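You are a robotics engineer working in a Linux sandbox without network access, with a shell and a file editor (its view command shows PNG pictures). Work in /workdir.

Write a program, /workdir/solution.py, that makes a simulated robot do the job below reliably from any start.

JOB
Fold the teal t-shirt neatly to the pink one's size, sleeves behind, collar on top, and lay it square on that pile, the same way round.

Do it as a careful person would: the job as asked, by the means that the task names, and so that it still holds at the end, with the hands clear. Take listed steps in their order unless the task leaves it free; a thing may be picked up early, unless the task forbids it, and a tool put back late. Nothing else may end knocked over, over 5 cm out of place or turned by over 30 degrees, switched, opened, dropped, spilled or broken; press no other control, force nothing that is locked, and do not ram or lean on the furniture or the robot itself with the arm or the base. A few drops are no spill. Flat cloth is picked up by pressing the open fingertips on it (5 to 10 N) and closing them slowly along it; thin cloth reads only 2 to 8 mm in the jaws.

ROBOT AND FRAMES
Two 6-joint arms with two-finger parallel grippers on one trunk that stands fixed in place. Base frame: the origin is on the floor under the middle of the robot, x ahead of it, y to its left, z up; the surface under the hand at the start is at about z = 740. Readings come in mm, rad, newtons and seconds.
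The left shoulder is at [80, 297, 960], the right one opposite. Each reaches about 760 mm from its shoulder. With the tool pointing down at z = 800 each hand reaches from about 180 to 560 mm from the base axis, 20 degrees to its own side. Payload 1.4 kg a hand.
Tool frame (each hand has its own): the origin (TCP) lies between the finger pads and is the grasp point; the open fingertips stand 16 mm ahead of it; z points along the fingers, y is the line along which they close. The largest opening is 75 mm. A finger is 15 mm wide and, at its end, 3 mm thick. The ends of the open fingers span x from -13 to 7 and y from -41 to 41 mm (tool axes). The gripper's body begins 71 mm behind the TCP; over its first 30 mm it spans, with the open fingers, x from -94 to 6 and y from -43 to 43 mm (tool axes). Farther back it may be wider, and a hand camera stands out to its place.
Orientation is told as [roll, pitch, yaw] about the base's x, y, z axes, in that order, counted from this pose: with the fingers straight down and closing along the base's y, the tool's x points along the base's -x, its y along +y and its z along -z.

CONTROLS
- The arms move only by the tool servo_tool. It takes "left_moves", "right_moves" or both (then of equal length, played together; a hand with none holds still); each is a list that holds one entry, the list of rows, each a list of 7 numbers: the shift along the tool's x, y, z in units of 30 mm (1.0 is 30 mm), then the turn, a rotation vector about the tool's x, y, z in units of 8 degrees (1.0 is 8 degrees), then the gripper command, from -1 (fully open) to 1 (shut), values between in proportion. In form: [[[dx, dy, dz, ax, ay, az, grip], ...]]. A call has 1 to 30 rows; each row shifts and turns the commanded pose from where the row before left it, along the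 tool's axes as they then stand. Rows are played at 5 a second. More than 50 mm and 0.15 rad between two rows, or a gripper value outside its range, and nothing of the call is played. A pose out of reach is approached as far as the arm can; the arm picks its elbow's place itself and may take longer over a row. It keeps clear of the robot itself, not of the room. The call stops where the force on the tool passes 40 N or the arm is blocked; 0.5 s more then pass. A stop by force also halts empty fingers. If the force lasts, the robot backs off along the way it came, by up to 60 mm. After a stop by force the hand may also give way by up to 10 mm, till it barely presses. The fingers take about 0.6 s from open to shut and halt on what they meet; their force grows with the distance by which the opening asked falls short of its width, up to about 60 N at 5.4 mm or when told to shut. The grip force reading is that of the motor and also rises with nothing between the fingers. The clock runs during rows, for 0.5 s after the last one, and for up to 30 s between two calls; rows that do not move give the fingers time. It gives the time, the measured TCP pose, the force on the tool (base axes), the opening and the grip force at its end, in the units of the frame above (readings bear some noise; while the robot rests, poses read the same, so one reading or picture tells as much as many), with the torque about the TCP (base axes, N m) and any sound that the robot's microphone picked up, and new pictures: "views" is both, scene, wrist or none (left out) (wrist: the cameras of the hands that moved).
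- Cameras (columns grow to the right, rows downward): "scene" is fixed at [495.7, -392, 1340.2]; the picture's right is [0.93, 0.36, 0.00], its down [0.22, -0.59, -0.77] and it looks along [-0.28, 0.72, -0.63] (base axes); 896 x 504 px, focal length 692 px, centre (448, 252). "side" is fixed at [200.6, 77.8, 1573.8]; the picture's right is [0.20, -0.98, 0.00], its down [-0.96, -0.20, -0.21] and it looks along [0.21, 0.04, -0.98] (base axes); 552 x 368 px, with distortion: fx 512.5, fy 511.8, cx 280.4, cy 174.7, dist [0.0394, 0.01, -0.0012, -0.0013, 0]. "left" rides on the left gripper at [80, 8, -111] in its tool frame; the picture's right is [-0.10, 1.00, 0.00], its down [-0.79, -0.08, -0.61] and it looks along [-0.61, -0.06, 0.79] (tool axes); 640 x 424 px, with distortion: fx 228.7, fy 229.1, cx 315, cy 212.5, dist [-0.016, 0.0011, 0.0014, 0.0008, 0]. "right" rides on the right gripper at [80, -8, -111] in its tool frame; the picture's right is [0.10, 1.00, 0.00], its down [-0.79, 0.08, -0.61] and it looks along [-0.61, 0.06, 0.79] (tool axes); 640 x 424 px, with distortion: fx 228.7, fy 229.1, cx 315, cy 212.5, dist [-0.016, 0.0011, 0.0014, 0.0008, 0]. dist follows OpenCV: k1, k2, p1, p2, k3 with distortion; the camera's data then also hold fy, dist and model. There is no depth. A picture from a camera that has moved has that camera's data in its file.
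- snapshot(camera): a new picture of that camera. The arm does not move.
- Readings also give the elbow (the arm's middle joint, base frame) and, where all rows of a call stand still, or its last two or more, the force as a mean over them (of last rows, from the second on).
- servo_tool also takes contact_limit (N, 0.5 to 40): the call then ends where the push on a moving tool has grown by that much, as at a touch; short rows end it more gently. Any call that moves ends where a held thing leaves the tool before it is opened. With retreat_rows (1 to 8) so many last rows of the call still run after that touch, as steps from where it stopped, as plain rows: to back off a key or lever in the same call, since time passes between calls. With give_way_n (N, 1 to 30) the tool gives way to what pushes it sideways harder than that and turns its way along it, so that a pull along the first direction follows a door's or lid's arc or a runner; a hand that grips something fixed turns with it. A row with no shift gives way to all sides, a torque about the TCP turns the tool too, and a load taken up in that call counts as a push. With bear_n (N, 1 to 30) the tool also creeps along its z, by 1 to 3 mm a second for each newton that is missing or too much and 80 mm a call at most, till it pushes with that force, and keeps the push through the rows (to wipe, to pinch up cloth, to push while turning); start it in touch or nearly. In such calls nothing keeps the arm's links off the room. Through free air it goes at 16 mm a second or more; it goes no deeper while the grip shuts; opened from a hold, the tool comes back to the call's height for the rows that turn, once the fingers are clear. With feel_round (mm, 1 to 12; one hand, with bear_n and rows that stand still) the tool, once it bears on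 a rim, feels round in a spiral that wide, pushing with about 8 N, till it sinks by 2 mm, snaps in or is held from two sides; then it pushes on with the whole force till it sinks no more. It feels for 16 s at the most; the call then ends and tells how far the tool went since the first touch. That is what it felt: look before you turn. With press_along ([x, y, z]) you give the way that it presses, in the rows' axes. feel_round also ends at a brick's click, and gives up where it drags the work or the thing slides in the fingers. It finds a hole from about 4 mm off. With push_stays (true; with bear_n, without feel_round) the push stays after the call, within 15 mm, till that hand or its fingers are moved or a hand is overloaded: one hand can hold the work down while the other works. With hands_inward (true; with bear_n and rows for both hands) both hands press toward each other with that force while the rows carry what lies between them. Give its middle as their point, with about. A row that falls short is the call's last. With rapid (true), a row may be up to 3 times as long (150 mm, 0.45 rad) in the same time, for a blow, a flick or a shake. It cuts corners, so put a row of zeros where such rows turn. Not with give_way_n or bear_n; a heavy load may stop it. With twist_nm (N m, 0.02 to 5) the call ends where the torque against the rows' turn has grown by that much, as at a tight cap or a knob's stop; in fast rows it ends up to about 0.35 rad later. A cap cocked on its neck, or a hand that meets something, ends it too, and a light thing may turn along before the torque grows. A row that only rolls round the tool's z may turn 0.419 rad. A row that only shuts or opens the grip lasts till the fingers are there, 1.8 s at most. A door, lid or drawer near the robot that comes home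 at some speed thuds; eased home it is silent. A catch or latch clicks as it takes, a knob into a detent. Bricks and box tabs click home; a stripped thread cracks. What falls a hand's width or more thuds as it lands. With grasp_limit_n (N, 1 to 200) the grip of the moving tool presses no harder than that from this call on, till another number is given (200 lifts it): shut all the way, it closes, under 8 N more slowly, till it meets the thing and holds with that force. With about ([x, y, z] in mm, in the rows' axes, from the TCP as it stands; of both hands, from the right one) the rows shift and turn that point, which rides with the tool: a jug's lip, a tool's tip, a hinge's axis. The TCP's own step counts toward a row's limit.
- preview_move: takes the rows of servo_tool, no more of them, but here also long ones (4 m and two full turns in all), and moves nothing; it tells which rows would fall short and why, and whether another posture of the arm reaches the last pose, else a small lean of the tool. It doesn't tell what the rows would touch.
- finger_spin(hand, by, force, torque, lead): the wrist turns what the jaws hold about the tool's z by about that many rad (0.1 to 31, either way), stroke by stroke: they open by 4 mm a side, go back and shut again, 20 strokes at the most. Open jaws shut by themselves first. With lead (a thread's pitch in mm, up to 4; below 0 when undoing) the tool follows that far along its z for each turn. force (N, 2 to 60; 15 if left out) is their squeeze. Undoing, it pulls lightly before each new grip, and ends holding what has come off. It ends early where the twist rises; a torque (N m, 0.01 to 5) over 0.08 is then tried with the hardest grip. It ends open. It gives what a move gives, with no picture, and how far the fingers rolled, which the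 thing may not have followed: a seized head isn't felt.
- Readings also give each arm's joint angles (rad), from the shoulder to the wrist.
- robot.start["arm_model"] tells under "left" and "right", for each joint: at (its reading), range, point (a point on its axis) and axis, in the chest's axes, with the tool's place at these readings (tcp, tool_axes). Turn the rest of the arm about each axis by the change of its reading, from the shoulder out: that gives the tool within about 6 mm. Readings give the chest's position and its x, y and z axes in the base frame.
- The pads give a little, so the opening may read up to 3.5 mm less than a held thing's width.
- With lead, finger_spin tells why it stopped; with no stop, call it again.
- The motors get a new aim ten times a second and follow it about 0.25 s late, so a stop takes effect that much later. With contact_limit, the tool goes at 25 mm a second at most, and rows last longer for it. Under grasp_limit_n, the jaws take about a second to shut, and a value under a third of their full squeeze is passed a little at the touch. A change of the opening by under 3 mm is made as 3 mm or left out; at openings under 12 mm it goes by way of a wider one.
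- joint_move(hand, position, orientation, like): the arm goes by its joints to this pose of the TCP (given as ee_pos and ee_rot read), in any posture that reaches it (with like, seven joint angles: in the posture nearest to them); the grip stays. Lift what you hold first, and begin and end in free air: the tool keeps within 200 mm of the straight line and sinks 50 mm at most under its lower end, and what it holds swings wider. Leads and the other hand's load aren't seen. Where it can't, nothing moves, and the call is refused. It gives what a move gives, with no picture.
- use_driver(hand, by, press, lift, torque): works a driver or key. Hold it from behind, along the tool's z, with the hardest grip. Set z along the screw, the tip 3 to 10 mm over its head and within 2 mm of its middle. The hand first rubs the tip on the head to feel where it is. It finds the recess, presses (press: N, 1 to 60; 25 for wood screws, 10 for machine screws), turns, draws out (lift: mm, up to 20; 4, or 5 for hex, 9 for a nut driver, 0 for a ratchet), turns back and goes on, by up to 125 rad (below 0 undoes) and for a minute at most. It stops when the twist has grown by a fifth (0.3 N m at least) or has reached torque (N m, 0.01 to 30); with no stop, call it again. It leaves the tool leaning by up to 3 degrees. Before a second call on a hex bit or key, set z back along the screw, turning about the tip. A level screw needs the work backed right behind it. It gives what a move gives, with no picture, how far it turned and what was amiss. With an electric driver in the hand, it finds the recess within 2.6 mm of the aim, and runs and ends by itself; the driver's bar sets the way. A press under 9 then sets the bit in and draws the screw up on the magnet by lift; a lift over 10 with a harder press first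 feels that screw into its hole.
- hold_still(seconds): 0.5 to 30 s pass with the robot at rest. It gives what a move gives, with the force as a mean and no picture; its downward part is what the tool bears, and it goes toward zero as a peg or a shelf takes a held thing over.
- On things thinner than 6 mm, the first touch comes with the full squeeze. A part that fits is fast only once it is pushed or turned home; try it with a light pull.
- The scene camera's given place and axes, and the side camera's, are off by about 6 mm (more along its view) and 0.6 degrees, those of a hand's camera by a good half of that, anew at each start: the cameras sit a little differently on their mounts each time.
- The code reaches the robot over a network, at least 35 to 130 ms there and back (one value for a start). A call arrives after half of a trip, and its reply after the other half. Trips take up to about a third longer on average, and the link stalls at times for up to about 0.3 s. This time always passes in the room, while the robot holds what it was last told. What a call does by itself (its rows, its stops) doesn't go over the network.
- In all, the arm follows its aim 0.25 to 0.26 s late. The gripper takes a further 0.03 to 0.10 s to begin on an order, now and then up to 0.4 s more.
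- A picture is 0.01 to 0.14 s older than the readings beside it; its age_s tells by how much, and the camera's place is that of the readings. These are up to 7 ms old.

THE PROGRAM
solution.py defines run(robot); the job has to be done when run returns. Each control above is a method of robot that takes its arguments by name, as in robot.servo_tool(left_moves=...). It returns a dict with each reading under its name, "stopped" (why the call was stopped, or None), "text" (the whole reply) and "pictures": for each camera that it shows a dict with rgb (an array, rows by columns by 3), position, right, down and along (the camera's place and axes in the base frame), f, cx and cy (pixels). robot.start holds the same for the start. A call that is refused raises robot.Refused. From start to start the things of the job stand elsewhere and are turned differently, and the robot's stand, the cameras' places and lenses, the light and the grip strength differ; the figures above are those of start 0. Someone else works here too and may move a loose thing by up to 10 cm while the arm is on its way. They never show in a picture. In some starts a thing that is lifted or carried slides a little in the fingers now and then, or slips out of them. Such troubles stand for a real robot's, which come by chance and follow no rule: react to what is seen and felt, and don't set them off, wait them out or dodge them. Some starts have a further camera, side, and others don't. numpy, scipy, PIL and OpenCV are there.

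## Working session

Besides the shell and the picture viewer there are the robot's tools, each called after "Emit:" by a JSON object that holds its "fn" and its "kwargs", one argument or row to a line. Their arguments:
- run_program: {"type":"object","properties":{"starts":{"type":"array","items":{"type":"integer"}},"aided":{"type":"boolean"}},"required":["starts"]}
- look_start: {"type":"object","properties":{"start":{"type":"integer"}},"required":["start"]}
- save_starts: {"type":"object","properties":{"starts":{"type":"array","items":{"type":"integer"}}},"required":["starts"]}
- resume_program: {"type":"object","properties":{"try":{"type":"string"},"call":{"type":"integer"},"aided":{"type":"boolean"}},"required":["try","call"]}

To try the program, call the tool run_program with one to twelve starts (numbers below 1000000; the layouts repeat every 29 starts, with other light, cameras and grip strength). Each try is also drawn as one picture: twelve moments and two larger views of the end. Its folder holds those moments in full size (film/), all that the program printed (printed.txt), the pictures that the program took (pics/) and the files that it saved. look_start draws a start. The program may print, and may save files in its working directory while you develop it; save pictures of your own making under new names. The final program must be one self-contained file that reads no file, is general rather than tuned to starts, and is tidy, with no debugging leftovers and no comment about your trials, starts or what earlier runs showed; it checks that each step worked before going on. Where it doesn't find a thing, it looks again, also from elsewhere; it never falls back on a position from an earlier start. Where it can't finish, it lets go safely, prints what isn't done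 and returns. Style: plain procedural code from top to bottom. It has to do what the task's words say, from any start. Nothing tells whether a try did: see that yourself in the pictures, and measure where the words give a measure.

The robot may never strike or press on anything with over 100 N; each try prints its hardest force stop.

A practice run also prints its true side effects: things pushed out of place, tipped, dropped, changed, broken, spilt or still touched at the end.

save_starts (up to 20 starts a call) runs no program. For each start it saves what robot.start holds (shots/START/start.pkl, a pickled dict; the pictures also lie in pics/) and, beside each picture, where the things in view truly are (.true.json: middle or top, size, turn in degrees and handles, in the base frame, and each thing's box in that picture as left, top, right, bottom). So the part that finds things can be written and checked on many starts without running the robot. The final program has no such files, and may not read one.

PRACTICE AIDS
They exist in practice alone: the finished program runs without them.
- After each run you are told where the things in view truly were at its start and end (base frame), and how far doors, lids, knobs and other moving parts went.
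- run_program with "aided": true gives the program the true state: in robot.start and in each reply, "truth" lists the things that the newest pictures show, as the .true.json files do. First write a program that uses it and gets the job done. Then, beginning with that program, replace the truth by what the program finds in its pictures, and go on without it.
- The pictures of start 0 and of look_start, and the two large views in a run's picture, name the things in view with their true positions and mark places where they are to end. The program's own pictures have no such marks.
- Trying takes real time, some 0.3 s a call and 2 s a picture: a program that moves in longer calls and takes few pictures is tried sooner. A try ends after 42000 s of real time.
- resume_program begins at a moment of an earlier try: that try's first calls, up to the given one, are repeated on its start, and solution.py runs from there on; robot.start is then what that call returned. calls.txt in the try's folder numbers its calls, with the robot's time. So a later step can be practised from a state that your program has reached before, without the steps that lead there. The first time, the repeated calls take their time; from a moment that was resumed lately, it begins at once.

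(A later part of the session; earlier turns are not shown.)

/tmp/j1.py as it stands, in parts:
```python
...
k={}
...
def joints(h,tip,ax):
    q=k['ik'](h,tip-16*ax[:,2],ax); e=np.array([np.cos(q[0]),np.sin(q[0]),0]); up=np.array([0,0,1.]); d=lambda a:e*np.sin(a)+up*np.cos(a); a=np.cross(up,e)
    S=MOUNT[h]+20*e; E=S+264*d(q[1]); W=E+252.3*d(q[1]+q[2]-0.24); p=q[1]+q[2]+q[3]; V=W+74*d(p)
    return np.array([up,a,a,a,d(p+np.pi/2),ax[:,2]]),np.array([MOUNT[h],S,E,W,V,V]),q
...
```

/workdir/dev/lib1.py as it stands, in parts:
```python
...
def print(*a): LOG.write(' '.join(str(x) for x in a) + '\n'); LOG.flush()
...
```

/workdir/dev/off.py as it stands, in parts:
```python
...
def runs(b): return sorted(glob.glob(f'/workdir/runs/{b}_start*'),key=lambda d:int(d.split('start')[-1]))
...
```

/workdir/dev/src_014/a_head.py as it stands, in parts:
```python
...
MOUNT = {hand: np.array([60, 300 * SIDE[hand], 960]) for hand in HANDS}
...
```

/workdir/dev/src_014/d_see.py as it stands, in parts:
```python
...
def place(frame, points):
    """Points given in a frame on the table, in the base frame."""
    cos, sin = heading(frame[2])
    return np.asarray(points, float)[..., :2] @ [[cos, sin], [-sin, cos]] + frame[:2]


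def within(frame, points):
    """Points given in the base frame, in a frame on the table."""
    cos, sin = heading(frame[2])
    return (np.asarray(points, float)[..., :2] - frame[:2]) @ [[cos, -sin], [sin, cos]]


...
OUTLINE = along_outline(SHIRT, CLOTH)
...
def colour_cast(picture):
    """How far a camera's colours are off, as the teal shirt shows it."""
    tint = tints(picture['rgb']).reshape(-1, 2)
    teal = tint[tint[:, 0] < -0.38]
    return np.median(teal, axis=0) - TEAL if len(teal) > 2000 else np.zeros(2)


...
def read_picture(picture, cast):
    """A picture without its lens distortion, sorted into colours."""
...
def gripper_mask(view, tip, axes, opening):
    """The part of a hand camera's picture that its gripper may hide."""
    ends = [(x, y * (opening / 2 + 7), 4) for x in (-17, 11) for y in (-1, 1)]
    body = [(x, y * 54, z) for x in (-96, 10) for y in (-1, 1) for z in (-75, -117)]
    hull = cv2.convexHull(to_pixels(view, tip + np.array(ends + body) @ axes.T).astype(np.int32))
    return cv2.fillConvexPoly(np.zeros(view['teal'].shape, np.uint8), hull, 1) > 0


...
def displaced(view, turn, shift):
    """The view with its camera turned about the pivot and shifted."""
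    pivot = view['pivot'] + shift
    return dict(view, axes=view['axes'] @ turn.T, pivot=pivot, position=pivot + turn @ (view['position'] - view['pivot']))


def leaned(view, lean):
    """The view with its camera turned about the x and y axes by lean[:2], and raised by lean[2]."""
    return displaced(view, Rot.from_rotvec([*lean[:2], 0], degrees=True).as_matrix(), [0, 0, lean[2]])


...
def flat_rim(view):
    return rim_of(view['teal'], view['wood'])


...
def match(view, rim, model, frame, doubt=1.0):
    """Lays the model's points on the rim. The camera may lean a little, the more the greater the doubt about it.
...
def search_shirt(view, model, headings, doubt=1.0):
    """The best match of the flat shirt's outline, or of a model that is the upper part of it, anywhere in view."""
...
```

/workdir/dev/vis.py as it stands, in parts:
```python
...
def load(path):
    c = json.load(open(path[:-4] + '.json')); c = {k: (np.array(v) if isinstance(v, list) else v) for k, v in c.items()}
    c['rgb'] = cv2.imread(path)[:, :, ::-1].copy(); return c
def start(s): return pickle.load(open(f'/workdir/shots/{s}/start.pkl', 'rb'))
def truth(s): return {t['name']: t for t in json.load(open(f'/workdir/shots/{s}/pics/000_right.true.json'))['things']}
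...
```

```bash
cd /workdir; cat > /tmp/j3.py <<'EOF'
exec(open('/tmp/j1.py').read().split('data={}')[0])
data={}
for d in runs('015'):
    s=int(d.split('start')[-1]); t=vis.truth(s)['teal t-shirt']; oc=np.array(t['own_corners'])[:,:2]; o=(oc[0]+oc[1])/2; w=(oc[0]-oc[1])+(oc[3]-oc[2])
    F=np.r_[o,np.degrees(np.arctan2(-w[0],w[1]))]; st=vis.start(s)
    for h,r in pickle.load(open(d+'/cal.pkl','rb')):
        p,ax=k['pose'](r,h); tip=p+16*ax[:,2]; v=read_picture(r['pictures'][h],colour_cast(st['pictures'][h]))
        v.update(pivot=tip,free=~gripper_mask(v,tip,ax,22))
        if (s,h) in data:
            t0,a0,turn,sh=data[s,h][0][:4]; turn=np.radians(turn); q0=joints(h,t0,a0)[2][0]; q1=joints(h,tip,ax)[2][0]
            T0=Rot.from_rotvec(Rot.from_rotvec([0,0,q1-q0]).apply(turn)).as_matrix(); v2=displaced(v,T0,[0,0,0]); fr=F
        else: fr,lean,met=search_shirt(v,OUTLINE,[0],30); v2=leaned(v,lean)
        for it in range(3): fr,lean,met=match(v2,flat_rim(v),OUTLINE,fr,30); v2=leaned(v2,lean)
        turn=Rot.from_rotvec([0,0,F[2]-fr[2]],degrees=True)*Rot.from_matrix(v2['axes'].T@v['axes'])
        sh=np.r_[place(F,within(fr,tip)),v2['pivot'][2]]-tip
        data.setdefault((s,h),[]).append((tip,ax,turn.as_rotvec(degrees=True),sh,met,np.array(r[h+'_joint angles'])))
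pickle.dump(data,open('/tmp/jd.pkl','wb'))
for key in [(8,'left'),(8,'right')]:
    for tip,ax,turn,sh,met,q in data[key]: print(key,np.degrees(joints(key[1],tip,ax)[2]).round(),'turn',turn,'shift',sh,'met %.2f'%met, (np.degrees(q[[0,1,3,4,5,6]])*[-1,1,1,1,1,-1]-[0,0,0,0,90,0]).round())
EOF
time timeout 500 python3 /tmp/j3.py
```

```text
Traceback (most recent call last):
  File "/tmp/j3.py", line 7, in <module>
    p,ax=k['pose'](r,h); tip=p+16*ax[:,2]; v=read_picture(r['pictures'][h],colour_cast(st['pictures'][h]))
         ~~~~~~~~~^^^^^
  File "<string>", line 8, in pose
KeyError: 'left_ee_pos'

real	0m0.973s
user	0m0.970s
sys	0m0.126s
```

```bash
cd /workdir; python3 - <<'EOF'
s=open('/tmp/j3.py').read()
s=s.replace("p,ax=k['pose'](r,h); tip=p+16*ax[:,2]; v=read_picture(r['pictures'][h],colour_cast(st['pictures'][h]))",
"""c=st['pictures'][h]; p,R=k['pose'](st,h); mp,mA=R.T@(np.array(c['position'])-p),np.array([c['right'],c['down'],c['along']])@R
        v=read_picture(r['pictures'][h],colour_cast(c)); ax=v['axes'].T@mA; u,_,vt=np.linalg.svd(ax); ax=u@vt; tip=v['position']-ax@mp+16*ax[:,2]""").replace("np.array(r[h+'_joint angles'])","np.zeros(7)").replace(", (np.degrees(q[[0,1,3,4,5,6]])*[-1,1,1,1,1,-1]-[0,0,0,0,90,0]).round())",")")
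open('/tmp/j3.py','w').write(s)
EOF
time timeout 500 python3 /tmp/j3.py
```

```text
(8, 'left') [-29.  12.  83.  84.   0. -17.] turn [-2.2 -2.8 -0.1] shift [-14.5  -5.3   6.8] met 1.00
(8, 'left') [-47.  46.  52.  72.  36. -77.] turn [-1.9 -1.9 -0.2] shift [-15.5 -18.1   1. ] met 0.94
(8, 'left') [-19.  24.  84.  77. -12. -78.] turn [-1.  -3.4 -0.1] shift [ -3.5 -15.9   7.6] met 1.00
(8, 'left') [ 18.   5. 130.  57. -49.  17.] turn [ 0.3 -4.2 -0.2] shift [-12.5   4.8   3.2] met 1.00
(8, 'left') [ 20.  -7. 143.  41. -64.  -5.] turn [ 0.4 -3.9 -0.2] shift [-16.    2.9   6.9] met 0.98
(8, 'left') [-61.  -6. 151. -32.  44. -94.] turn [-1.3 -2.4 -1.2] shift [-23.1 -12.   12.1] met 0.96
(8, 'left') [-73.  10. 153. -42.  60. -98.] turn [-2.  -0.5 -0.8] shift [-15.9 -13.3  13.4] met 0.55
(8, 'left') [-65. -29. 160. -28.  33. -72.] turn [-1.8 -2.6 -1.2] shift [-32.3  -7.9  10. ] met 0.87
(8, 'left') [-6. 30. 73. 78.  5. 85.] turn [-1.  -3.   0.3] shift [-1.5 10.6  6.5] met 1.00
(8, 'left') [ -9. -59. 143.  43.  -8.  73.] turn [-0.4 -3.9 -0.4] shift [-11.5   9.3  14.3] met 1.00
(8, 'left') [-37. -56. 151.  36.  26.  55.] turn [-1.7 -3.  -0.3] shift [-14.7   2.9   9. ] met 1.00
(8, 'left') [-38. -55. 151.  36.  29.  53.] turn [-1.7 -3.1 -0.3] shift [-15.6   1.4   8.9] met 1.00
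(8, 'left') [-20. -44. 152.  -3.  23.  62.] turn [-0.1 -3.7  0.3] shift [-28.4  -1.5   8.2] met 1.00
(8, 'left') [-42. -24. 130.  60.  71.  -5.] turn [-1.2 -1.7  0. ] shift [-27.3  -3.4  -2. ] met 1.00
(8, 'right') [36. 12. 83. 83.  3. 28.] turn [-2.7 -0.9 -2.4] shift [ 0.4 -4.5 -0. ] met 1.00
(8, 'right') [20. 28. 84. 78. 14. 29.] turn [-3.4  0.2 -1.6] shift [ 1.6 -1.9  2.2] met 1.00
(8, 'right') [  1.  38.  88.  79.  61. -46.] turn [-2.4  2.7  0.2] shift [-4.3 -1.3 -2.1] met 1.00
(8, 'right') [  7.  18. 164. -76.  61.  56.] turn [ 1.4  2.5 -4. ] shift [ 15.6  12.4 -13.9] met 0.52
(8, 'right') [ 70.   9. 131. -28. -43.  89.] turn [ 0.3 -0.2 -2.2] shift [ 2.9 -4.8 -7.2] met 1.00
(8, 'right') [ 69.  19. 130. -38. -40.  75.] turn [ 0.3 -0.3 -1.8] shift [  3.5  -6.  -10.2] met 0.99
(8, 'right') [54. 26. 88. 40.  1. 85.] turn [-2.5 -0.5 -2.8] shift [ 2.9 -0.8 -5.3] met 1.00
(8, 'right') [ 81.  34.  93.  77. -69.  38.] turn [ 1.  -3.1  0.4] shift [5.8 0.2 2.9] met 1.00
(8, 'right') [ 52.  -2. 165. -46. -57. -27.] turn [ 1.8 -1.4 -3.3] shift [  2.4   2.4 -11.5] met 0.37
(8, 'right') [ 11.  11. 163. -69.  34. -78.] turn [ 2.2  2.9 -1.9] shift [  6.4  -3.4 -13.6] met 0.60
(8, 'right') [  4.  36. 109. -32.  57. -83.] turn [ 0.9  3.6 -2.2] shift [  4.2   2.3 -12.2] met 0.78
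(8, 'right') [  -1.   56.   45.   79.   65. -108.] turn [-1.1  3.8 -0.8] shift [ -3.3   0.8 -13.4] met 0.64
(8, 'right') [ 55.  33.  76.  79.  -6. -24.] turn [-1.9 -2.1 -2. ] shift [ 3.4 -6.9  1.5] met 1.00
(8, 'right') [ 27. -50. 158.  17.  33. -65.] turn [-1.   2.6 -2.2] shift [  2.9 -13.   -3.6] met 0.84
real	0m40.516s
user	0m39.815s
sys	0m1.693s
```

```bash
cd /workdir; cat > /tmp/j4.py <<'EOF'
exec(open('/tmp/j1.py').read().split('data={}')[0])
data=pickle.load(open('/tmp/jd.pkl','rb')); W=np.array([4,4,4,1,1,1.])
def J(h,tip,ax,parts):
    A,P,q=joints(h,tip,ax); Z=np.zeros((3,3))
    B=dict(q=np.vstack([A.T,np.cross(A,tip-P).T*np.pi/180]),ts=np.vstack([Z,ax]),tt=np.vstack([ax,Z]),bs=np.vstack([Z,np.eye(3)]),
           bt=np.vstack([np.eye(3),np.cross(np.eye(3),tip-MOUNT[h]).T*np.pi/180]))
    # gravity flex: torque of ~2kg at tool + arm
    com=tip-ax[:,2]*130-44*ax[:,0]; g=np.array([0,0,-1.]); tq=np.array([np.cross(com-P[i],g)@A[i] for i in range(6)])/300
    B['g']=(B['q']*tq)[:,1:5]
    return np.hstack([B[p] for p in parts])
for parts in (['q'],['q','ts'],['q','ts','tt'],['q','ts','g'],['q','ts','bs'],['q','ts','tt','g'],['q','ts','tt','bs','bt','g']):
    R=[];X=[]
    for (s,h),D in data.items():
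        D=[x for x in D if x[4]>0.9]; M=np.vstack([J(h,x[0],x[1],parts)*W[:,None] for x in D]); y=np.concatenate([np.r_[x[2],x[3]]*W for x in D])
        x=np.linalg.solve(M.T@M+0.05*np.eye(M.shape[1]),M.T@y); R.append((y-M@x).reshape(-1,6)/W); X.append(x)
    print(parts,'rms',np.sqrt((np.vstack(R)**2).mean(0)).round(2).tolist())
    if parts in(['q','ts','g'],['q','ts']):
        for key,x in zip(data,X): print('   ',key,x)
EOF
python3 /tmp/j4.py
```

```text
['q'] rms [0.66, 0.73, 0.75, 7.29, 5.47, 5.94]
['q', 'ts'] rms [0.6, 0.68, 0.6, 4.12, 3.32, 4.38]
    (4, 'left') [ -1.8  -0.6   0.8  -2.9  -2.7   1.2  10.8   2.  -12.5]
    (4, 'right') [  0.9  -1.8   3.6  -4.6   0.6   3.9   5.5  -0.6 -12.9]
    (8, 'left') [ -0.5  -1.3   1.9  -3.6   0.3   0.3  13.   -1.5 -15.6]
    (8, 'right') [ 0.2  0.6 -0.4  0.9  2.3  2.1  1.  -0.6 -0.5]
    (9, 'left') [ 0.8  0.7 -0.4  1.5  0.7 -0.4 -4.4  2.8  3.9]
    (9, 'right') [ 0.6 -0.2  0.9 -0.3  2.1  2.4  2.  -2.6 -7.9]
    (11, 'left') [ -0.9  -0.8   1.2  -3.3  -0.4   2.2   7.1   0.8 -14.5]
    (11, 'right') [-1.   0.7  0.8  0.5  0.3  1.1 -1.  -5.7 -0.3]
    (13, 'left') [ 0.2 -0.2  0.9 -1.3  1.1  4.2  2.  -0.3 -9.3]
    (13, 'right') [-1.5  0.8 -0.1  2.3 -0.8  2.6  1.  -3.5 -3.6]
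    (17, 'left') [ 0.7  0.3  0.2  0.2  0.6  0.3  2.8 -0.5  5.5]
    (17, 'right') [ -1.1   1.2  -1.2   3.3  -0.   -2.6 -11.2  -6.1   3.9]
    (22, 'left') [ 0.7  0.5  0.   1.4 -0.2 -1.6 -2.7 -2.8 -0.4]
    (22, 'right') [ 0.   0.2  0.5 -0.3  0.1 -1.8  1.6 -1.9 -2.1]
    (27, 'left') [ -1.7  -2.2   2.4  -4.7  -2.   -0.1   5.4   5.1 -20.3]
    (27, 'right') [-0.2  1.  -0.6  1.6  1.3 -1.6 -3.  -0.7 -4.4]
['q', 'ts', 'tt'] rms [0.48, 0.62, 0.64, 4.09, 3.29, 4.31]
['q', 'ts', 'g'] rms [0.61, 0.67, 0.62, 3.29, 3.21, 2.83]
    (4, 'left') [ -1.9  -3.1   4.5  -3.2  -2.7   1.    9.6   1.1 -11.    1.9  -3.6   5.6  -3.2]
    (4, 'right') [  0.8  -4.6   5.4  -4.8   0.6   3.9   5.5  -0.4 -13.1   2.2  -1.9   1.4   5.2]
    (8, 'left') [ -0.5  -4.    5.8  -3.9   0.4   0.3  11.5  -3.4 -15.2   2.2  -3.7   4.   -3.7]
    (8, 'right') [ 0.1  0.2 -1.5  0.8  2.4  2.1  2.3  0.7 -0.1  0.3  1.4  1.6 -2.6]
    (9, 'left') [ 0.6 -0.5 -2.   1.6  0.6 -0.6 -4.6  3.6  4.8  1.   1.7  0.5 -1.4]
    (9, 'right') [ 0.5 -1.1  0.3 -0.3  2.2  2.4  2.8 -1.8 -7.6  0.7  0.7  1.2 -1.1]
    (11, 'left') [ -1.   -2.8   4.5  -3.7  -0.5   2.    6.1   0.1 -13.7   1.7  -3.2   4.9  -3.9]
    (11, 'right') [-1.1  0.   0.8  0.4  0.2  1.1 -0.2 -4.9 -0.1  0.4  0.   1.9 -2.8]
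    (13, 'left') [ 0.2 -2.1  3.1 -1.5  1.1  4.1  1.1 -1.1 -9.3  1.6 -2.1  3.1 -2.4]
    (13, 'right') [-1.6  0.5 -1.   2.1 -0.7  2.6  2.3 -2.4 -3.6  0.2  1.2  1.  -3.3]
    (17, 'left') [ 0.5 -0.1 -0.6  0.2  0.6  0.1  2.8 -0.   5.8  0.4  0.8  0.4 -2.6]
    (17, 'right') [-1.2  1.6 -2.   3.3  0.1 -2.6 -9.9 -5.   4.2 -0.4  0.8  2.3 -2.7]
    (22, 'left') [ 0.5  0.3 -2.5  1.6 -0.3 -1.8 -2.5 -1.6  0.2  0.3  2.6 -0.5 -1.6]
    (22, 'right') [ 0.  -0.6 -0.5 -0.4  0.1 -1.7  2.5 -1.5 -1.6  0.7  1.   1.  -1.2]
    (27, 'left') [ -1.7  -6.9   8.7  -5.   -1.9  -0.1   3.    2.2 -18.5   3.7  -6.    7.8  -2.1]
    (27, 'right') [-0.3  0.6 -1.2  1.5  1.4 -1.6 -1.5 -0.3 -4.5  0.3  0.6  1.8 -5.4]
['q', 'ts', 'bs'] rms [0.56, 0.56, 0.45, 2.39, 2.29, 2.36]
['q', 'ts', 'tt', 'g'] rms [0.59, 0.62, 0.6, 3.25, 3.19, 2.75]
['q', 'ts', 'tt', 'bs', 'bt', 'g'] rms [0.41, 0.29, 0.27, 2.04, 2.1, 1.56]
```

```bash
cd /workdir; ls; ls dev src; wc -l src/*; cat src/a_head.py
```

```text
dev
pics
runs
shots
solution.py
src
start0
summ.py
dev:
base.py
clear.py
coll.py
collfit.py
collfit2.py
dry.py
dry2.py
dry3.py
e1.py
e2.py
e3.py
e4.py
e5.py
fin.py
half.py
hang.py
kin.py
land.py
lib1.py
mid.py
mk.sh
mont.py
off.py
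pt.py
s1.py
src_010
src_011
src_012
src_013
src_014
t1.py
t10.py
t2.py
t3.py
t4.py
t5.py
t6.py
t7.py
t8.py
t9.py
topp.py
topv.py
trk.py
var.py
vis.py
x_cal.py
x_dev.py
x_lib.py

src:
a_head.py
b_kin.py
c_move.py
d_see.py
e_job.py
   49 src/a_head.py
  137 src/b_kin.py
   73 src/c_move.py
  190 src/d_see.py
  227 src/e_job.py
  676 total
"""Folds the teal t-shirt and lays it on the pile of folded shirts.

Both hands lift the shirt by its right fold line and lay it down to and fro, which tucks both sides and
sleeves behind. They then lift that strip by its middle and lay it, halved, on the pile. Every grasp and
the lay on the pile are aimed by the camera of the hand that does them.

Lengths are in mm and angles in degrees. A frame on the table is (x, y, heading); on a shirt, u runs from
the hem to the collar and v to the left. A hand's aim is (x, y, z, yaw, tilt) of its fingertips.
"""
import cv2
import numpy as np
from scipy.optimize import least_squares
from scipy.spatial import cKDTree
from scipy.spatial.transform import Rotation as Rot, Slerp

LEFT, RIGHT = HANDS = ('left', 'right')
SIDE = {LEFT: 1.0, RIGHT: -1.0}
MOUNT = {hand: np.array([60, 300 * SIDE[hand], 960]) for hand in HANDS}
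DOWN = np.diag([-1.0, 1.0, -1.0])       # tool axes with the fingers straight down
TIP = 16.0                              # fingertips ahead of the TCP
TABLE = 740.0
CLOTH = TABLE + 2                       # top of the flat shirt
PILE_RIM = TABLE + 31                   # middle of the top shirt's rounded edge
PILE_TOP = TABLE + 41
CORNER = np.array([50.0, -700.0])       # where pictures from above begin
TEAL = np.array([-0.57, -0.02])         # the shirt's tints in white light

HALF_SHIRT = [(0, 182), (292, 183), (293, 189), (281, 218), (286, 226), (377, 281), (386, 277), (447, 177),
              (466, 133), (485, 80), (500, 57), (491, 42), (487, 28), (484, 0)]
SHIRT = np.array(HALF_SHIRT + [(u, -v) for u, v in HALF_SHIRT[-2::-1]], float)

HALVED = np.array([(0, 182), (250, 182), (250, -182), (0, -182)], float)

OVERVIEW = {LEFT: np.array([305.0, 150, 1000, -12, 0, 0]), RIGHT: np.array([280.0, -100, 1000, 8, -5, 0])}
PINCH = 42                              # opening from which the cloth is pinched up
MIDDLE = 250
WIDE = 155
NECK = 231
SPAN = {LEFT: 25, RIGHT: 195}
STRETCH = 2
ASKEW = 0
AHEAD = 6
NARROWER = 4
TAUT = 3
TURN = 8
LAND = 85
SWING = 90
REACH = 780
SPEED = 110
```

```bash
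cd /workdir; cat src/b_kin.py src/c_move.py
```

```text
# ---------------------------------------------------------------- arm geometry

def heading(degrees):
    return np.array([np.cos(np.radians(degrees)), np.sin(np.radians(degrees))])


def aim_at(spot, z, yaw, tilt=0, roll=0):
    return np.array([*spot, z, yaw, tilt, roll], float)


def tool_axes(yaw, tilt, roll):
    """Tool turned by yaw about the vertical, its fingers pointing ahead by tilt and to the right by roll."""
    return Rot.from_euler('ZXY', [yaw, -roll, -tilt], degrees=True).as_matrix() @ DOWN


def outward(hand, point):
    """The level direction from the hand's shoulder to the point."""
    way = np.r_[point[:2] - MOUNT[hand][:2], 0]
    return way / np.linalg.norm(way)


def arm_axes(hand, tip, axes):
    """As columns: the directions along and across the arm; and the axes of the wrist's three joints."""
    out = outward(hand, tip - (166 + TIP) * axes[:, 2] - 44 * axes[:, 0])
    across = np.array([-out[1], out[0], 0])
    front = np.cross(axes[:, 2], across)
    return np.c_[out, across], np.c_[across, front / np.linalg.norm(front), axes[:, 2]]


def misreading(rig, hand, tip, axes):
    """The shift and the turn that take a pose as it is read to the true one."""
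    level, wrist = arm_axes(hand, tip, axes)
    errors = rig['errors'][hand]
    return level @ errors['shift'], Rot.from_rotvec(wrist @ errors['turn'], degrees=True).as_matrix()


def room(hand, tip, axes):
    """How far (about in rad) each of these tool axes, with the fingertips at tip, is from the arm's limits."""
    x, z = axes[:, :, 0], axes[:, :, 2]
    wrist = tip - (166 + TIP) * z - 44 * x - MOUNT[hand]
    turn = np.arctan2(wrist[:, 1], wrist[:, 0])
    out = np.c_[np.cos(turn), np.sin(turn), 0 * turn]
    sideways = np.arcsin(np.clip(np.cross(out, z)[:, 2], -1, 1))
    pitch = np.arctan2((z * out).sum(1), z[:, 2]) % (2 * np.pi)
    ahead = (wrist * out).sum(1) - 20 - 74 * np.sin(pitch)
    up = wrist[:, 2] - 74 * np.cos(pitch)
    stretch = (ahead ** 2 + up ** 2 - 264 ** 2 - 252.3 ** 2) / (2 * 264 * 252.3)
    bend = np.arccos(np.clip(stretch, -1, 1))
    shoulder = np.arctan2(ahead, up) - np.arctan2(252.3 * np.sin(bend), 264 + 252.3 * np.cos(bend))
    nod = pitch - shoulder - bend - 0.24
    front = np.cos(pitch)[:, None] * out - np.sin(pitch)[:, None] * [0, 0, 1]
    roll = np.arctan2((np.cross(front, x) * z).sum(1), (front * x).sum(1))
    joints = [3 * (0.97 - stretch), 2.76 - bend, 1.5 - abs(nod), 1.45 - abs(sideways), 2.0 - abs(roll)]
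    bulk = np.array([[80, 0, -127], [-75, 20, -101], [-75, -20, -101], [-10, 25, -101], [-10, -25, -101]])
    points = tip + np.einsum('nij,kj->nki', axes, bulk)
    stand = np.maximum(points[..., 0] - 182, points[..., 2] - 865) - [8, 31, 31, 23, 23]
    return np.min(joints + [stand.min(1) / 100], axis=0)


def posture(hand, tip, wanted, before):
    """Tool axes within reach that are nearest to those wanted: leaned along the arm and turned as little as may be."""
    if room(hand, tip, wanted[None])[0] > 0.03:
        return wanted
    lean, sway, turn = (a.ravel() for a in np.meshgrid(np.arange(-20, 96, 3.0), np.arange(-24, 25, 6.0), np.arange(-48, 49, 8.0)))
    x, y, _ = outward(hand, tip)
    axes = (Rot.from_rotvec(np.outer(lean, [y, -x, 0]) + np.outer(sway, [x, y, 0]), degrees=True)
            * Rot.from_rotvec(np.outer(turn, [0, 0, 1]), degrees=True)).as_matrix() @ wanted
    jump = np.degrees(np.arccos(np.clip((np.einsum('nij,ij->n', axes, before) - 1) / 2, -1, 1)))
    cost = lean ** 2 + 2 * sway ** 2 + 2 * turn ** 2 + jump ** 2 + 1e6 * np.maximum(0.03 - room(hand, tip, axes), 0)
    return axes[cost.argmin()]


def as_read(rig, hand, aim):
    """The fingertips' place and the tool's axes as they will be read when the hand is truly at aim."""
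    tip, axes = np.array(aim[:3], float), tool_axes(*aim[3:])
    shift, turn = misreading(rig, hand, tip, axes)
    return tip - shift, turn.T @ axes


def least_tilt(rig, hand, spot, yaw):
    """The smallest tilt with which the hand reaches this spot of the table at ease."""
    for tilt in range(46):
        tip, axes = as_read(rig, hand, aim_at(spot, TABLE, yaw, tilt))
        if room(hand, tip, axes[None])[0] > 0.06:
            break
    return tilt


def read_pose(rig, hand):
    """Where the fingertips are read to be, and the tool's axes."""
    axes = Rot.from_euler('xyz', rig['now'][hand + '_ee_rot']).as_matrix() @ DOWN
    return np.array(rig['now'][hand + '_ee_pos']) + TIP * axes[:, 2], axes


def fingertips(rig, hand):
    tip, axes = read_pose(rig, hand)
    return tip + misreading(rig, hand, tip, axes)[0]


def grip_value(opening):
    return float(np.clip(1 - opening / 37.5, -1, 1))


def plan(rig, keys, speed):
    """Poses, row by row, through keys, each of which maps the hands that move to their aims; and each key's row."""
    hands = list(keys[0])
    tips = {h: [read_pose(rig, h)[0]] for h in hands}
    axes = {h: [read_pose(rig, h)[1]] for h in hands}
    last = {h: np.r_[fingertips(rig, h), rig['aim'][h][3:]] for h in hands}
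    marks = []
    for key in keys:
        change = {h: np.array(key[h], float) - last[h] for h in hands}
        steps = int(max(np.abs(change[h] * [1, 1, 1, 2, 2, 2]).max() for h in hands) / 35) + 1
        for h in hands:
            for share in np.arange(1, steps + 1) / steps:
                tip, wanted = as_read(rig, h, last[h] + share * change[h])
                tips[h].append(tip)
                axes[h].append(posture(h, tip, wanted, axes[h][-1]))
            last[h] = np.array(key[h], float)
        marks.append(len(tips[hands[0]]) - 1)
    turns = {h: Rot.from_matrix(axes[h]) for h in hands}
    effort = np.max([np.linalg.norm(np.diff(tips[h], axis=0), axis=1) / (speed / 5) for h in hands]
                    + [(turns[h][:-1].inv() * turns[h][1:]).magnitude() / 0.13 for h in hands], axis=0)
    clock = np.r_[0, np.cumsum(effort + 1e-6)]
    pace = np.r_[0, 0.5, np.ones(int(clock[-1])), 0.5]
    times = np.minimum(np.cumsum(pace) / pace.sum(), 1) * clock[-1]
    path = {h: (np.array([np.interp(times, clock, c) for c in np.transpose(tips[h])]).T,
                Slerp(clock, turns[h])(times).as_matrix()) for h in hands}
    return path, np.searchsorted(times, clock[marks] - 1e-6)


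def rows_along(tips, axes, opening):
    shifts = np.einsum('nij,ni->nj', axes[:-1], np.diff(tips - TIP * axes[:, :, 2], axis=0)) / 30
    turns = Rot.from_matrix(axes[:-1].transpose(0, 2, 1) @ axes[1:]).as_rotvec(degrees=True) / 8
    return np.c_[shifts, turns, np.full(len(shifts), grip_value(opening))].tolist()


# ---------------------------------------------------------------- moving

class Trouble(Exception):
    """A step of the job did not work."""


def play(rig, rows, **options):
    rig['now'] = rig['robot'].servo_tool(**{hand + '_moves': [rows[hand]] for hand in rows}, **options)


def holds(rig, hand):
    return rig['opening'][hand] == 0 and 1.2 < rig['now'][hand + '_grip_width'] < 12


def glide(rig, keys, speed=220, watch=True):
    """Moves the hands through keys, and makes sure that those which hold the shirt keep it."""
    holding = [hand for hand in HANDS if holds(rig, hand) and (watch or hand not in keys[0])]
    for _ in range(3):
        path, marks = plan(rig, keys, speed)
        for first in range(0, marks[-1], 30):
            part = slice(first, first + 31)
            play(rig, {h: rows_along(tips[part], axes[part], rig['opening'][h]) for h, (tips, axes) in path.items()})
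            lost = [hand for hand in holding if not holds(rig, hand)]
            if rig['now']['stopped'] or lost:
                break
        row = first + np.argmin(sum(np.linalg.norm(path[h][0][part] - read_pose(rig, h)[0], axis=1) for h in path))
        reached = min(np.searchsorted(marks, row), len(keys) - 1)
        rig['aim'].update({h: np.array(keys[reached if rig['now']['stopped'] or lost else -1][h], float) for h in path})
        if lost:
            raise Trouble('the shirt slipped out of the %s hand' % lost[0])
        if not rig['now']['stopped']:
            return
        if 'left the tool' not in rig['now']['stopped']:
            break
        keys = keys[reached:]
    raise Trouble('an arm was stopped: ' + rig['now']['stopped'])


def shift(rig, hands, steps, watch=True):
    """Moves the hands by steps, each counted from where they are now."""
    tips = {h: fingertips(rig, h) for h in hands}
    glide(rig, [{h: (*(tips[h] + step), *rig['aim'][h][3:]) for h in hands} for step in steps], 125, watch)


def skid(rig, hand):
    """The way, in the tool's axes, by which the soft arm lets the fingertips skid under the pinching force."""
    tip, axes = read_pose(rig, hand)
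    out = outward(hand, tip)
    return (5 + 36 * (axes[:, 2] @ out)) * out @ axes


def bear(rig, hands, openings, against_skid=0.0):
    """Presses the fingertips straight down while the fingers go through the openings."""
    downs = {h: -read_pose(rig, h)[1][2] for h in hands}
    together = np.ptp(list(downs.values()), axis=0).max() < 0.25
    for group in [hands] if together else [[h] for h in hands]:
        steps = {h: -against_skid * skid(rig, h) / 30 / len(openings) for h in group}
        rows = {h: [[*(steps[h] + [0.01 * (-1) ** i, 0, 0]).tolist(), 0, 0, 0, grip_value(opening)]
                    for i, opening in enumerate(openings)] for h in group}
        play(rig, rows, bear_n=6, press_along=np.mean([downs[h] for h in group], axis=0).tolist())


def set_fingers(rig, hands, opening):
    rig['opening'].update({h: opening for h in hands})
    play(rig, {h: [[0, 0, 0, 0, 0, 0, grip_value(opening)]] * 2 for h in hands})


def let_go(rig, hands, away=(0, 0)):
    """Opens the fingers just enough and draws them off the cloth, a little toward away and then up."""
    set_fingers(rig, hands, 22)
    shift(rig, hands, [(*away, 12), (*away, 70)])
```

```bash
cd /workdir; cat src/d_see.py
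```

```text
# ---------------------------------------------------------------- seeing

def place(frame, points):
    """Points given in a frame on the table, in the base frame."""
    cos, sin = heading(frame[2])
    return np.asarray(points, float)[..., :2] @ [[cos, sin], [-sin, cos]] + frame[:2]


def within(frame, points):
    """Points given in the base frame, in a frame on the table."""
    cos, sin = heading(frame[2])
    return (np.asarray(points, float)[..., :2] - frame[:2]) @ [[cos, -sin], [sin, cos]]


def along_outline(corners, z):
    """Points 1 mm apart round a polygon, at the height z."""
    ring = np.vstack([corners, corners[:1]])
    way = np.r_[0, np.cumsum(np.linalg.norm(np.diff(ring, axis=0), axis=1))]
    at = np.arange(0, way[-1])
    return np.c_[np.interp(at, way, ring[:, 0]), np.interp(at, way, ring[:, 1]), np.full(len(at), z)]


OUTLINE = along_outline(SHIRT, CLOTH)
HALVED_OUTLINE = along_outline(HALVED, CLOTH + 2)
COLLAR = OUTLINE[OUTLINE[:, 0] > 475] + [-484, 0, 4]


def tints(rgb):
    """Red and blue against green, as logarithms, so that shade does not change them."""
    shade = np.log(cv2.GaussianBlur(rgb.astype(np.float32), (0, 0), 1.0) + 6)
    return shade[..., [0, 2]] - shade[..., [1]]


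def colour_cast(picture):
    """How far a camera's colours are off, as the teal shirt shows it."""
    tint = tints(picture['rgb']).reshape(-1, 2)
    teal = tint[tint[:, 0] < -0.38]
    return np.median(teal, axis=0) - TEAL if len(teal) > 2000 else np.zeros(2)


def to_pixels(view, points):
    seen = (points - view['position']) @ view['axes'].T
    return seen[:, :2] / np.maximum(seen[:, 2:], 1.0) * np.diag(view['lens'])[:2] + view['lens'][:2, 2]


def to_level(view, pixels, z):
    rays = np.c_[pixels, np.ones(len(pixels))] @ np.linalg.inv(view['lens']).T @ view['axes']
    return view['position'] + rays * (z - view['position'][2]) / np.minimum(rays[:, 2:], -1e-3)


def read_picture(picture, cast):
    """A picture without its lens distortion, sorted into colours."""
    lens = np.array([[picture['f'], 0, picture['cx']], [0, picture.get('fy', picture['f']), picture['cy']], [0, 0, 1]])
    rgb = cv2.undistort(picture['rgb'], lens, np.array(picture.get('dist', np.zeros(5)), float))
    red, blue = np.moveaxis(tints(rgb) - cast, -1, 0)
    sure = (red < -0.38) & (abs(blue) < 0.15)
    teal = (red < -0.2) & grown(sure, 3)
    position = np.array(picture['position'], float)
    return dict(lens=lens, position=position, pivot=position, free=np.ones_like(teal), teal=teal,
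                axes=np.array([picture['right'], picture['down'], picture['along']], float),
                wood=(red > 0.04) & (red < 0.42) & (blue < -0.16),
                pink=(red + blue > 0.12) & (blue > -0.1) & (red < 0.6) & (rgb[..., 0] > 70))


def gripper_mask(view, tip, axes, opening):
    """The part of a hand camera's picture that its gripper may hide."""
    ends = [(x, y * (opening / 2 + 7), 4) for x in (-17, 11) for y in (-1, 1)]
    body = [(x, y * 54, z) for x in (-96, 10) for y in (-1, 1) for z in (-75, -117)]
    hull = cv2.convexHull(to_pixels(view, tip + np.array(ends + body) @ axes.T).astype(np.int32))
    return cv2.fillConvexPoly(np.zeros(view['teal'].shape, np.uint8), hull, 1) > 0


def grown(mask, pixels):
    return cv2.dilate(mask.astype(np.uint8), np.ones((2 * pixels + 1, 2 * pixels + 1))) > 0


def displaced(view, turn, shift):
    """The view with its camera turned about the pivot and shifted."""
    pivot = view['pivot'] + shift
    return dict(view, axes=view['axes'] @ turn.T, pivot=pivot, position=pivot + turn @ (view['position'] - view['pivot']))


def leaned(view, lean):
    """The view with its camera turned about the x and y axes by lean[:2], and raised by lean[2]."""
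    return displaced(view, Rot.from_rotvec([*lean[:2], 0], degrees=True).as_matrix(), [0, 0, lean[2]])


def rim_of(inside, outside):
    """Pixels on the rim of the patches of inside where outside borders them, and the rim's normals there."""
    soft = cv2.GaussianBlur(inside.astype(np.float32), (0, 0), 1.5)
    rims = cv2.findContours((soft > 0.5).astype(np.uint8), cv2.RETR_LIST, cv2.CHAIN_APPROX_NONE)[0]
    pixels = np.vstack([np.zeros((0, 2), int)] + [rim[:, 0] for rim in rims if len(rim) > 30])
    pixels = pixels[np.pad(grown(outside, 4)[3:-3, 3:-3], 3)[pixels[:, 1], pixels[:, 0]]]
    slope = np.dstack(np.gradient(soft)[::-1])[pixels[:, 1], pixels[:, 0]]
    normals = -slope / (np.linalg.norm(slope, axis=1, keepdims=True) + 1e-6)
    return pixels + 0.5 * normals, normals


def from_above(view, picture, z, step):
    """The picture as seen from above on the level z: cell (i, j) lies at step * (i, j) + CORNER."""
    cells = np.moveaxis(np.mgrid[:int(900 / step), :int(1300 / step)], 0, -1)
    points = np.c_[(step * cells + CORNER).reshape(-1, 2), np.full(cells.size // 2, z)]
    pixels = to_pixels(view, points).reshape(cells.shape).astype(np.float32)
    return cv2.remap(picture.astype(np.float32), pixels, None, cv2.INTER_LINEAR)


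def largest_patch(view, mask, z):
    """Points 2 mm apart that fill the hull of the mask's largest patch on the level z."""
    top = (from_above(view, mask, z, 2) > 0.5).astype(np.uint8)
    rims = cv2.findContours(cv2.morphologyEx(top, cv2.MORPH_OPEN, np.ones((3, 3))), cv2.RETR_EXTERNAL, cv2.CHAIN_APPROX_SIMPLE)[0]
    patch = np.zeros_like(top)
    if rims:
        cv2.fillPoly(patch, [cv2.convexHull(max(rims, key=cv2.contourArea))], 1)
    return 2.0 * np.argwhere(patch) + CORNER


def measure(patch, near):
    """The frame in the middle of a four-sided patch, headed about along near; its length, and its widths along it."""
    edge = cv2.minAreaRect(patch.astype(np.float32))[2]
    frame = np.r_[patch.mean(0), near + (edge - near + 45) % 90 - 45]
    for _ in range(3):
        u, v = within(frame, patch).T
        bands = np.linspace(u.min() + 45, u.max() - 45, 9)
        sides = np.array([(v[abs(u - band) < 3].min(), v[abs(u - band) < 3].max()) for band in bands])
        slope, offset = np.polyfit(bands, sides.mean(1), 1)
        frame = np.r_[place(frame, [(u.min() + u.max()) / 2, offset]), frame[2] + np.degrees(slope)]
    return frame, np.ptp(u), np.ptp(sides, axis=1)


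def flat_rim(view):
    return rim_of(view['teal'], view['wood'])


def pile_rim(view):
    return rim_of(view['pink'], ~grown(view['teal'] | ~view['free'], 9))


def model_of(view, rim, frame, z):
    """A rim as points in the frame, to find the same thing again from elsewhere."""
    points = within(frame, to_level(view, rim[0], z))
    return np.c_[points, np.full(len(points), z)]


def match(view, rim, model, frame, doubt=1.0):
    """Lays the model's points on the rim. The camera may lean a little, the more the greater the doubt about it.

    Returns the model's frame, the lean, and the share of the model in view that has met the rim.
    """
    pixels, normals = rim
    if len(pixels) < 60:
        return np.array(frame), np.zeros(3), 0.0

    def drawn(guess, points):
        return to_pixels(leaned(view, guess[3:]), np.c_[place(guess, points), points[:, 2]])

    def misses(guess, points, weight):
        return np.r_[weight * ((drawn(guess, points) - pixels) * normals).sum(1), (guess - start) / leeway]

    guess = start = np.r_[frame, 0, 0, 0].astype(float)
    leeway = np.r_[10, 10, 3, doubt * np.array([0.05, 0.05, 0.3])]
    for reach in (25, 25, 18, 12, 8, 8, 5, 3, 2, 2):
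        gaps, nearest = cKDTree(drawn(guess, model)).query(pixels)
        guess = least_squares(misses, guess, args=(model[nearest], 1 / (1 + (gaps / reach) ** 2)), max_nfev=4).x
    spots = drawn(guess, model)
    inside = spots[(spots > 0).all(1) & (spots < np.array(view['free'].shape[::-1]) - 1).all(1)]
    inside = inside[view['free'][inside[:, 1].astype(int), inside[:, 0].astype(int)]]
    return guess[:3], guess[3:], (cKDTree(pixels).query(inside)[0] < 3).sum() / max(len(inside), 150)


def search_shirt(view, model, headings, doubt=1.0):
    """The best match of the flat shirt's outline, or of a model that is the upper part of it, anywhere in view."""
    top = from_above(view, view['teal'] * 1.0 - view['wood'], CLOTH, 5)
    cells = 5.0 * np.moveaxis(np.mgrid[-70:71, -70:71], 0, -1)
    rim, fits = flat_rim(view), []
    for angle in headings:
        frame = np.r_[-300 * heading(angle), angle]
        shape = cv2.fillPoly(np.zeros(cells.shape[:2], np.uint8), [(place(frame, SHIRT)[:, ::-1] / 5 + 70).round().astype(np.int32)], 1)
        stencil = (2.0 * shape - grown(shape, 8)) * (within(frame, cells)[..., 0] > model[:, 0].min() - 40)
        score = cv2.filter2D(top, -1, stencil.astype(np.float32), borderType=cv2.BORDER_CONSTANT)
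        frame[:2] += 5.0 * np.array(np.unravel_index(score.argmax(), score.shape)) + CORNER
        fits.append(match(view, rim, model, frame, doubt))
    return max(fits, key=lambda fit: fit[2])


def stirred(before, after):
    """Whether the shirt has moved between two pictures of a fixed camera."""
    changed = before['teal'] & after['wood'] | before['wood'] & after['teal']
    return (~grown(~changed, 4)).sum() > 150
```

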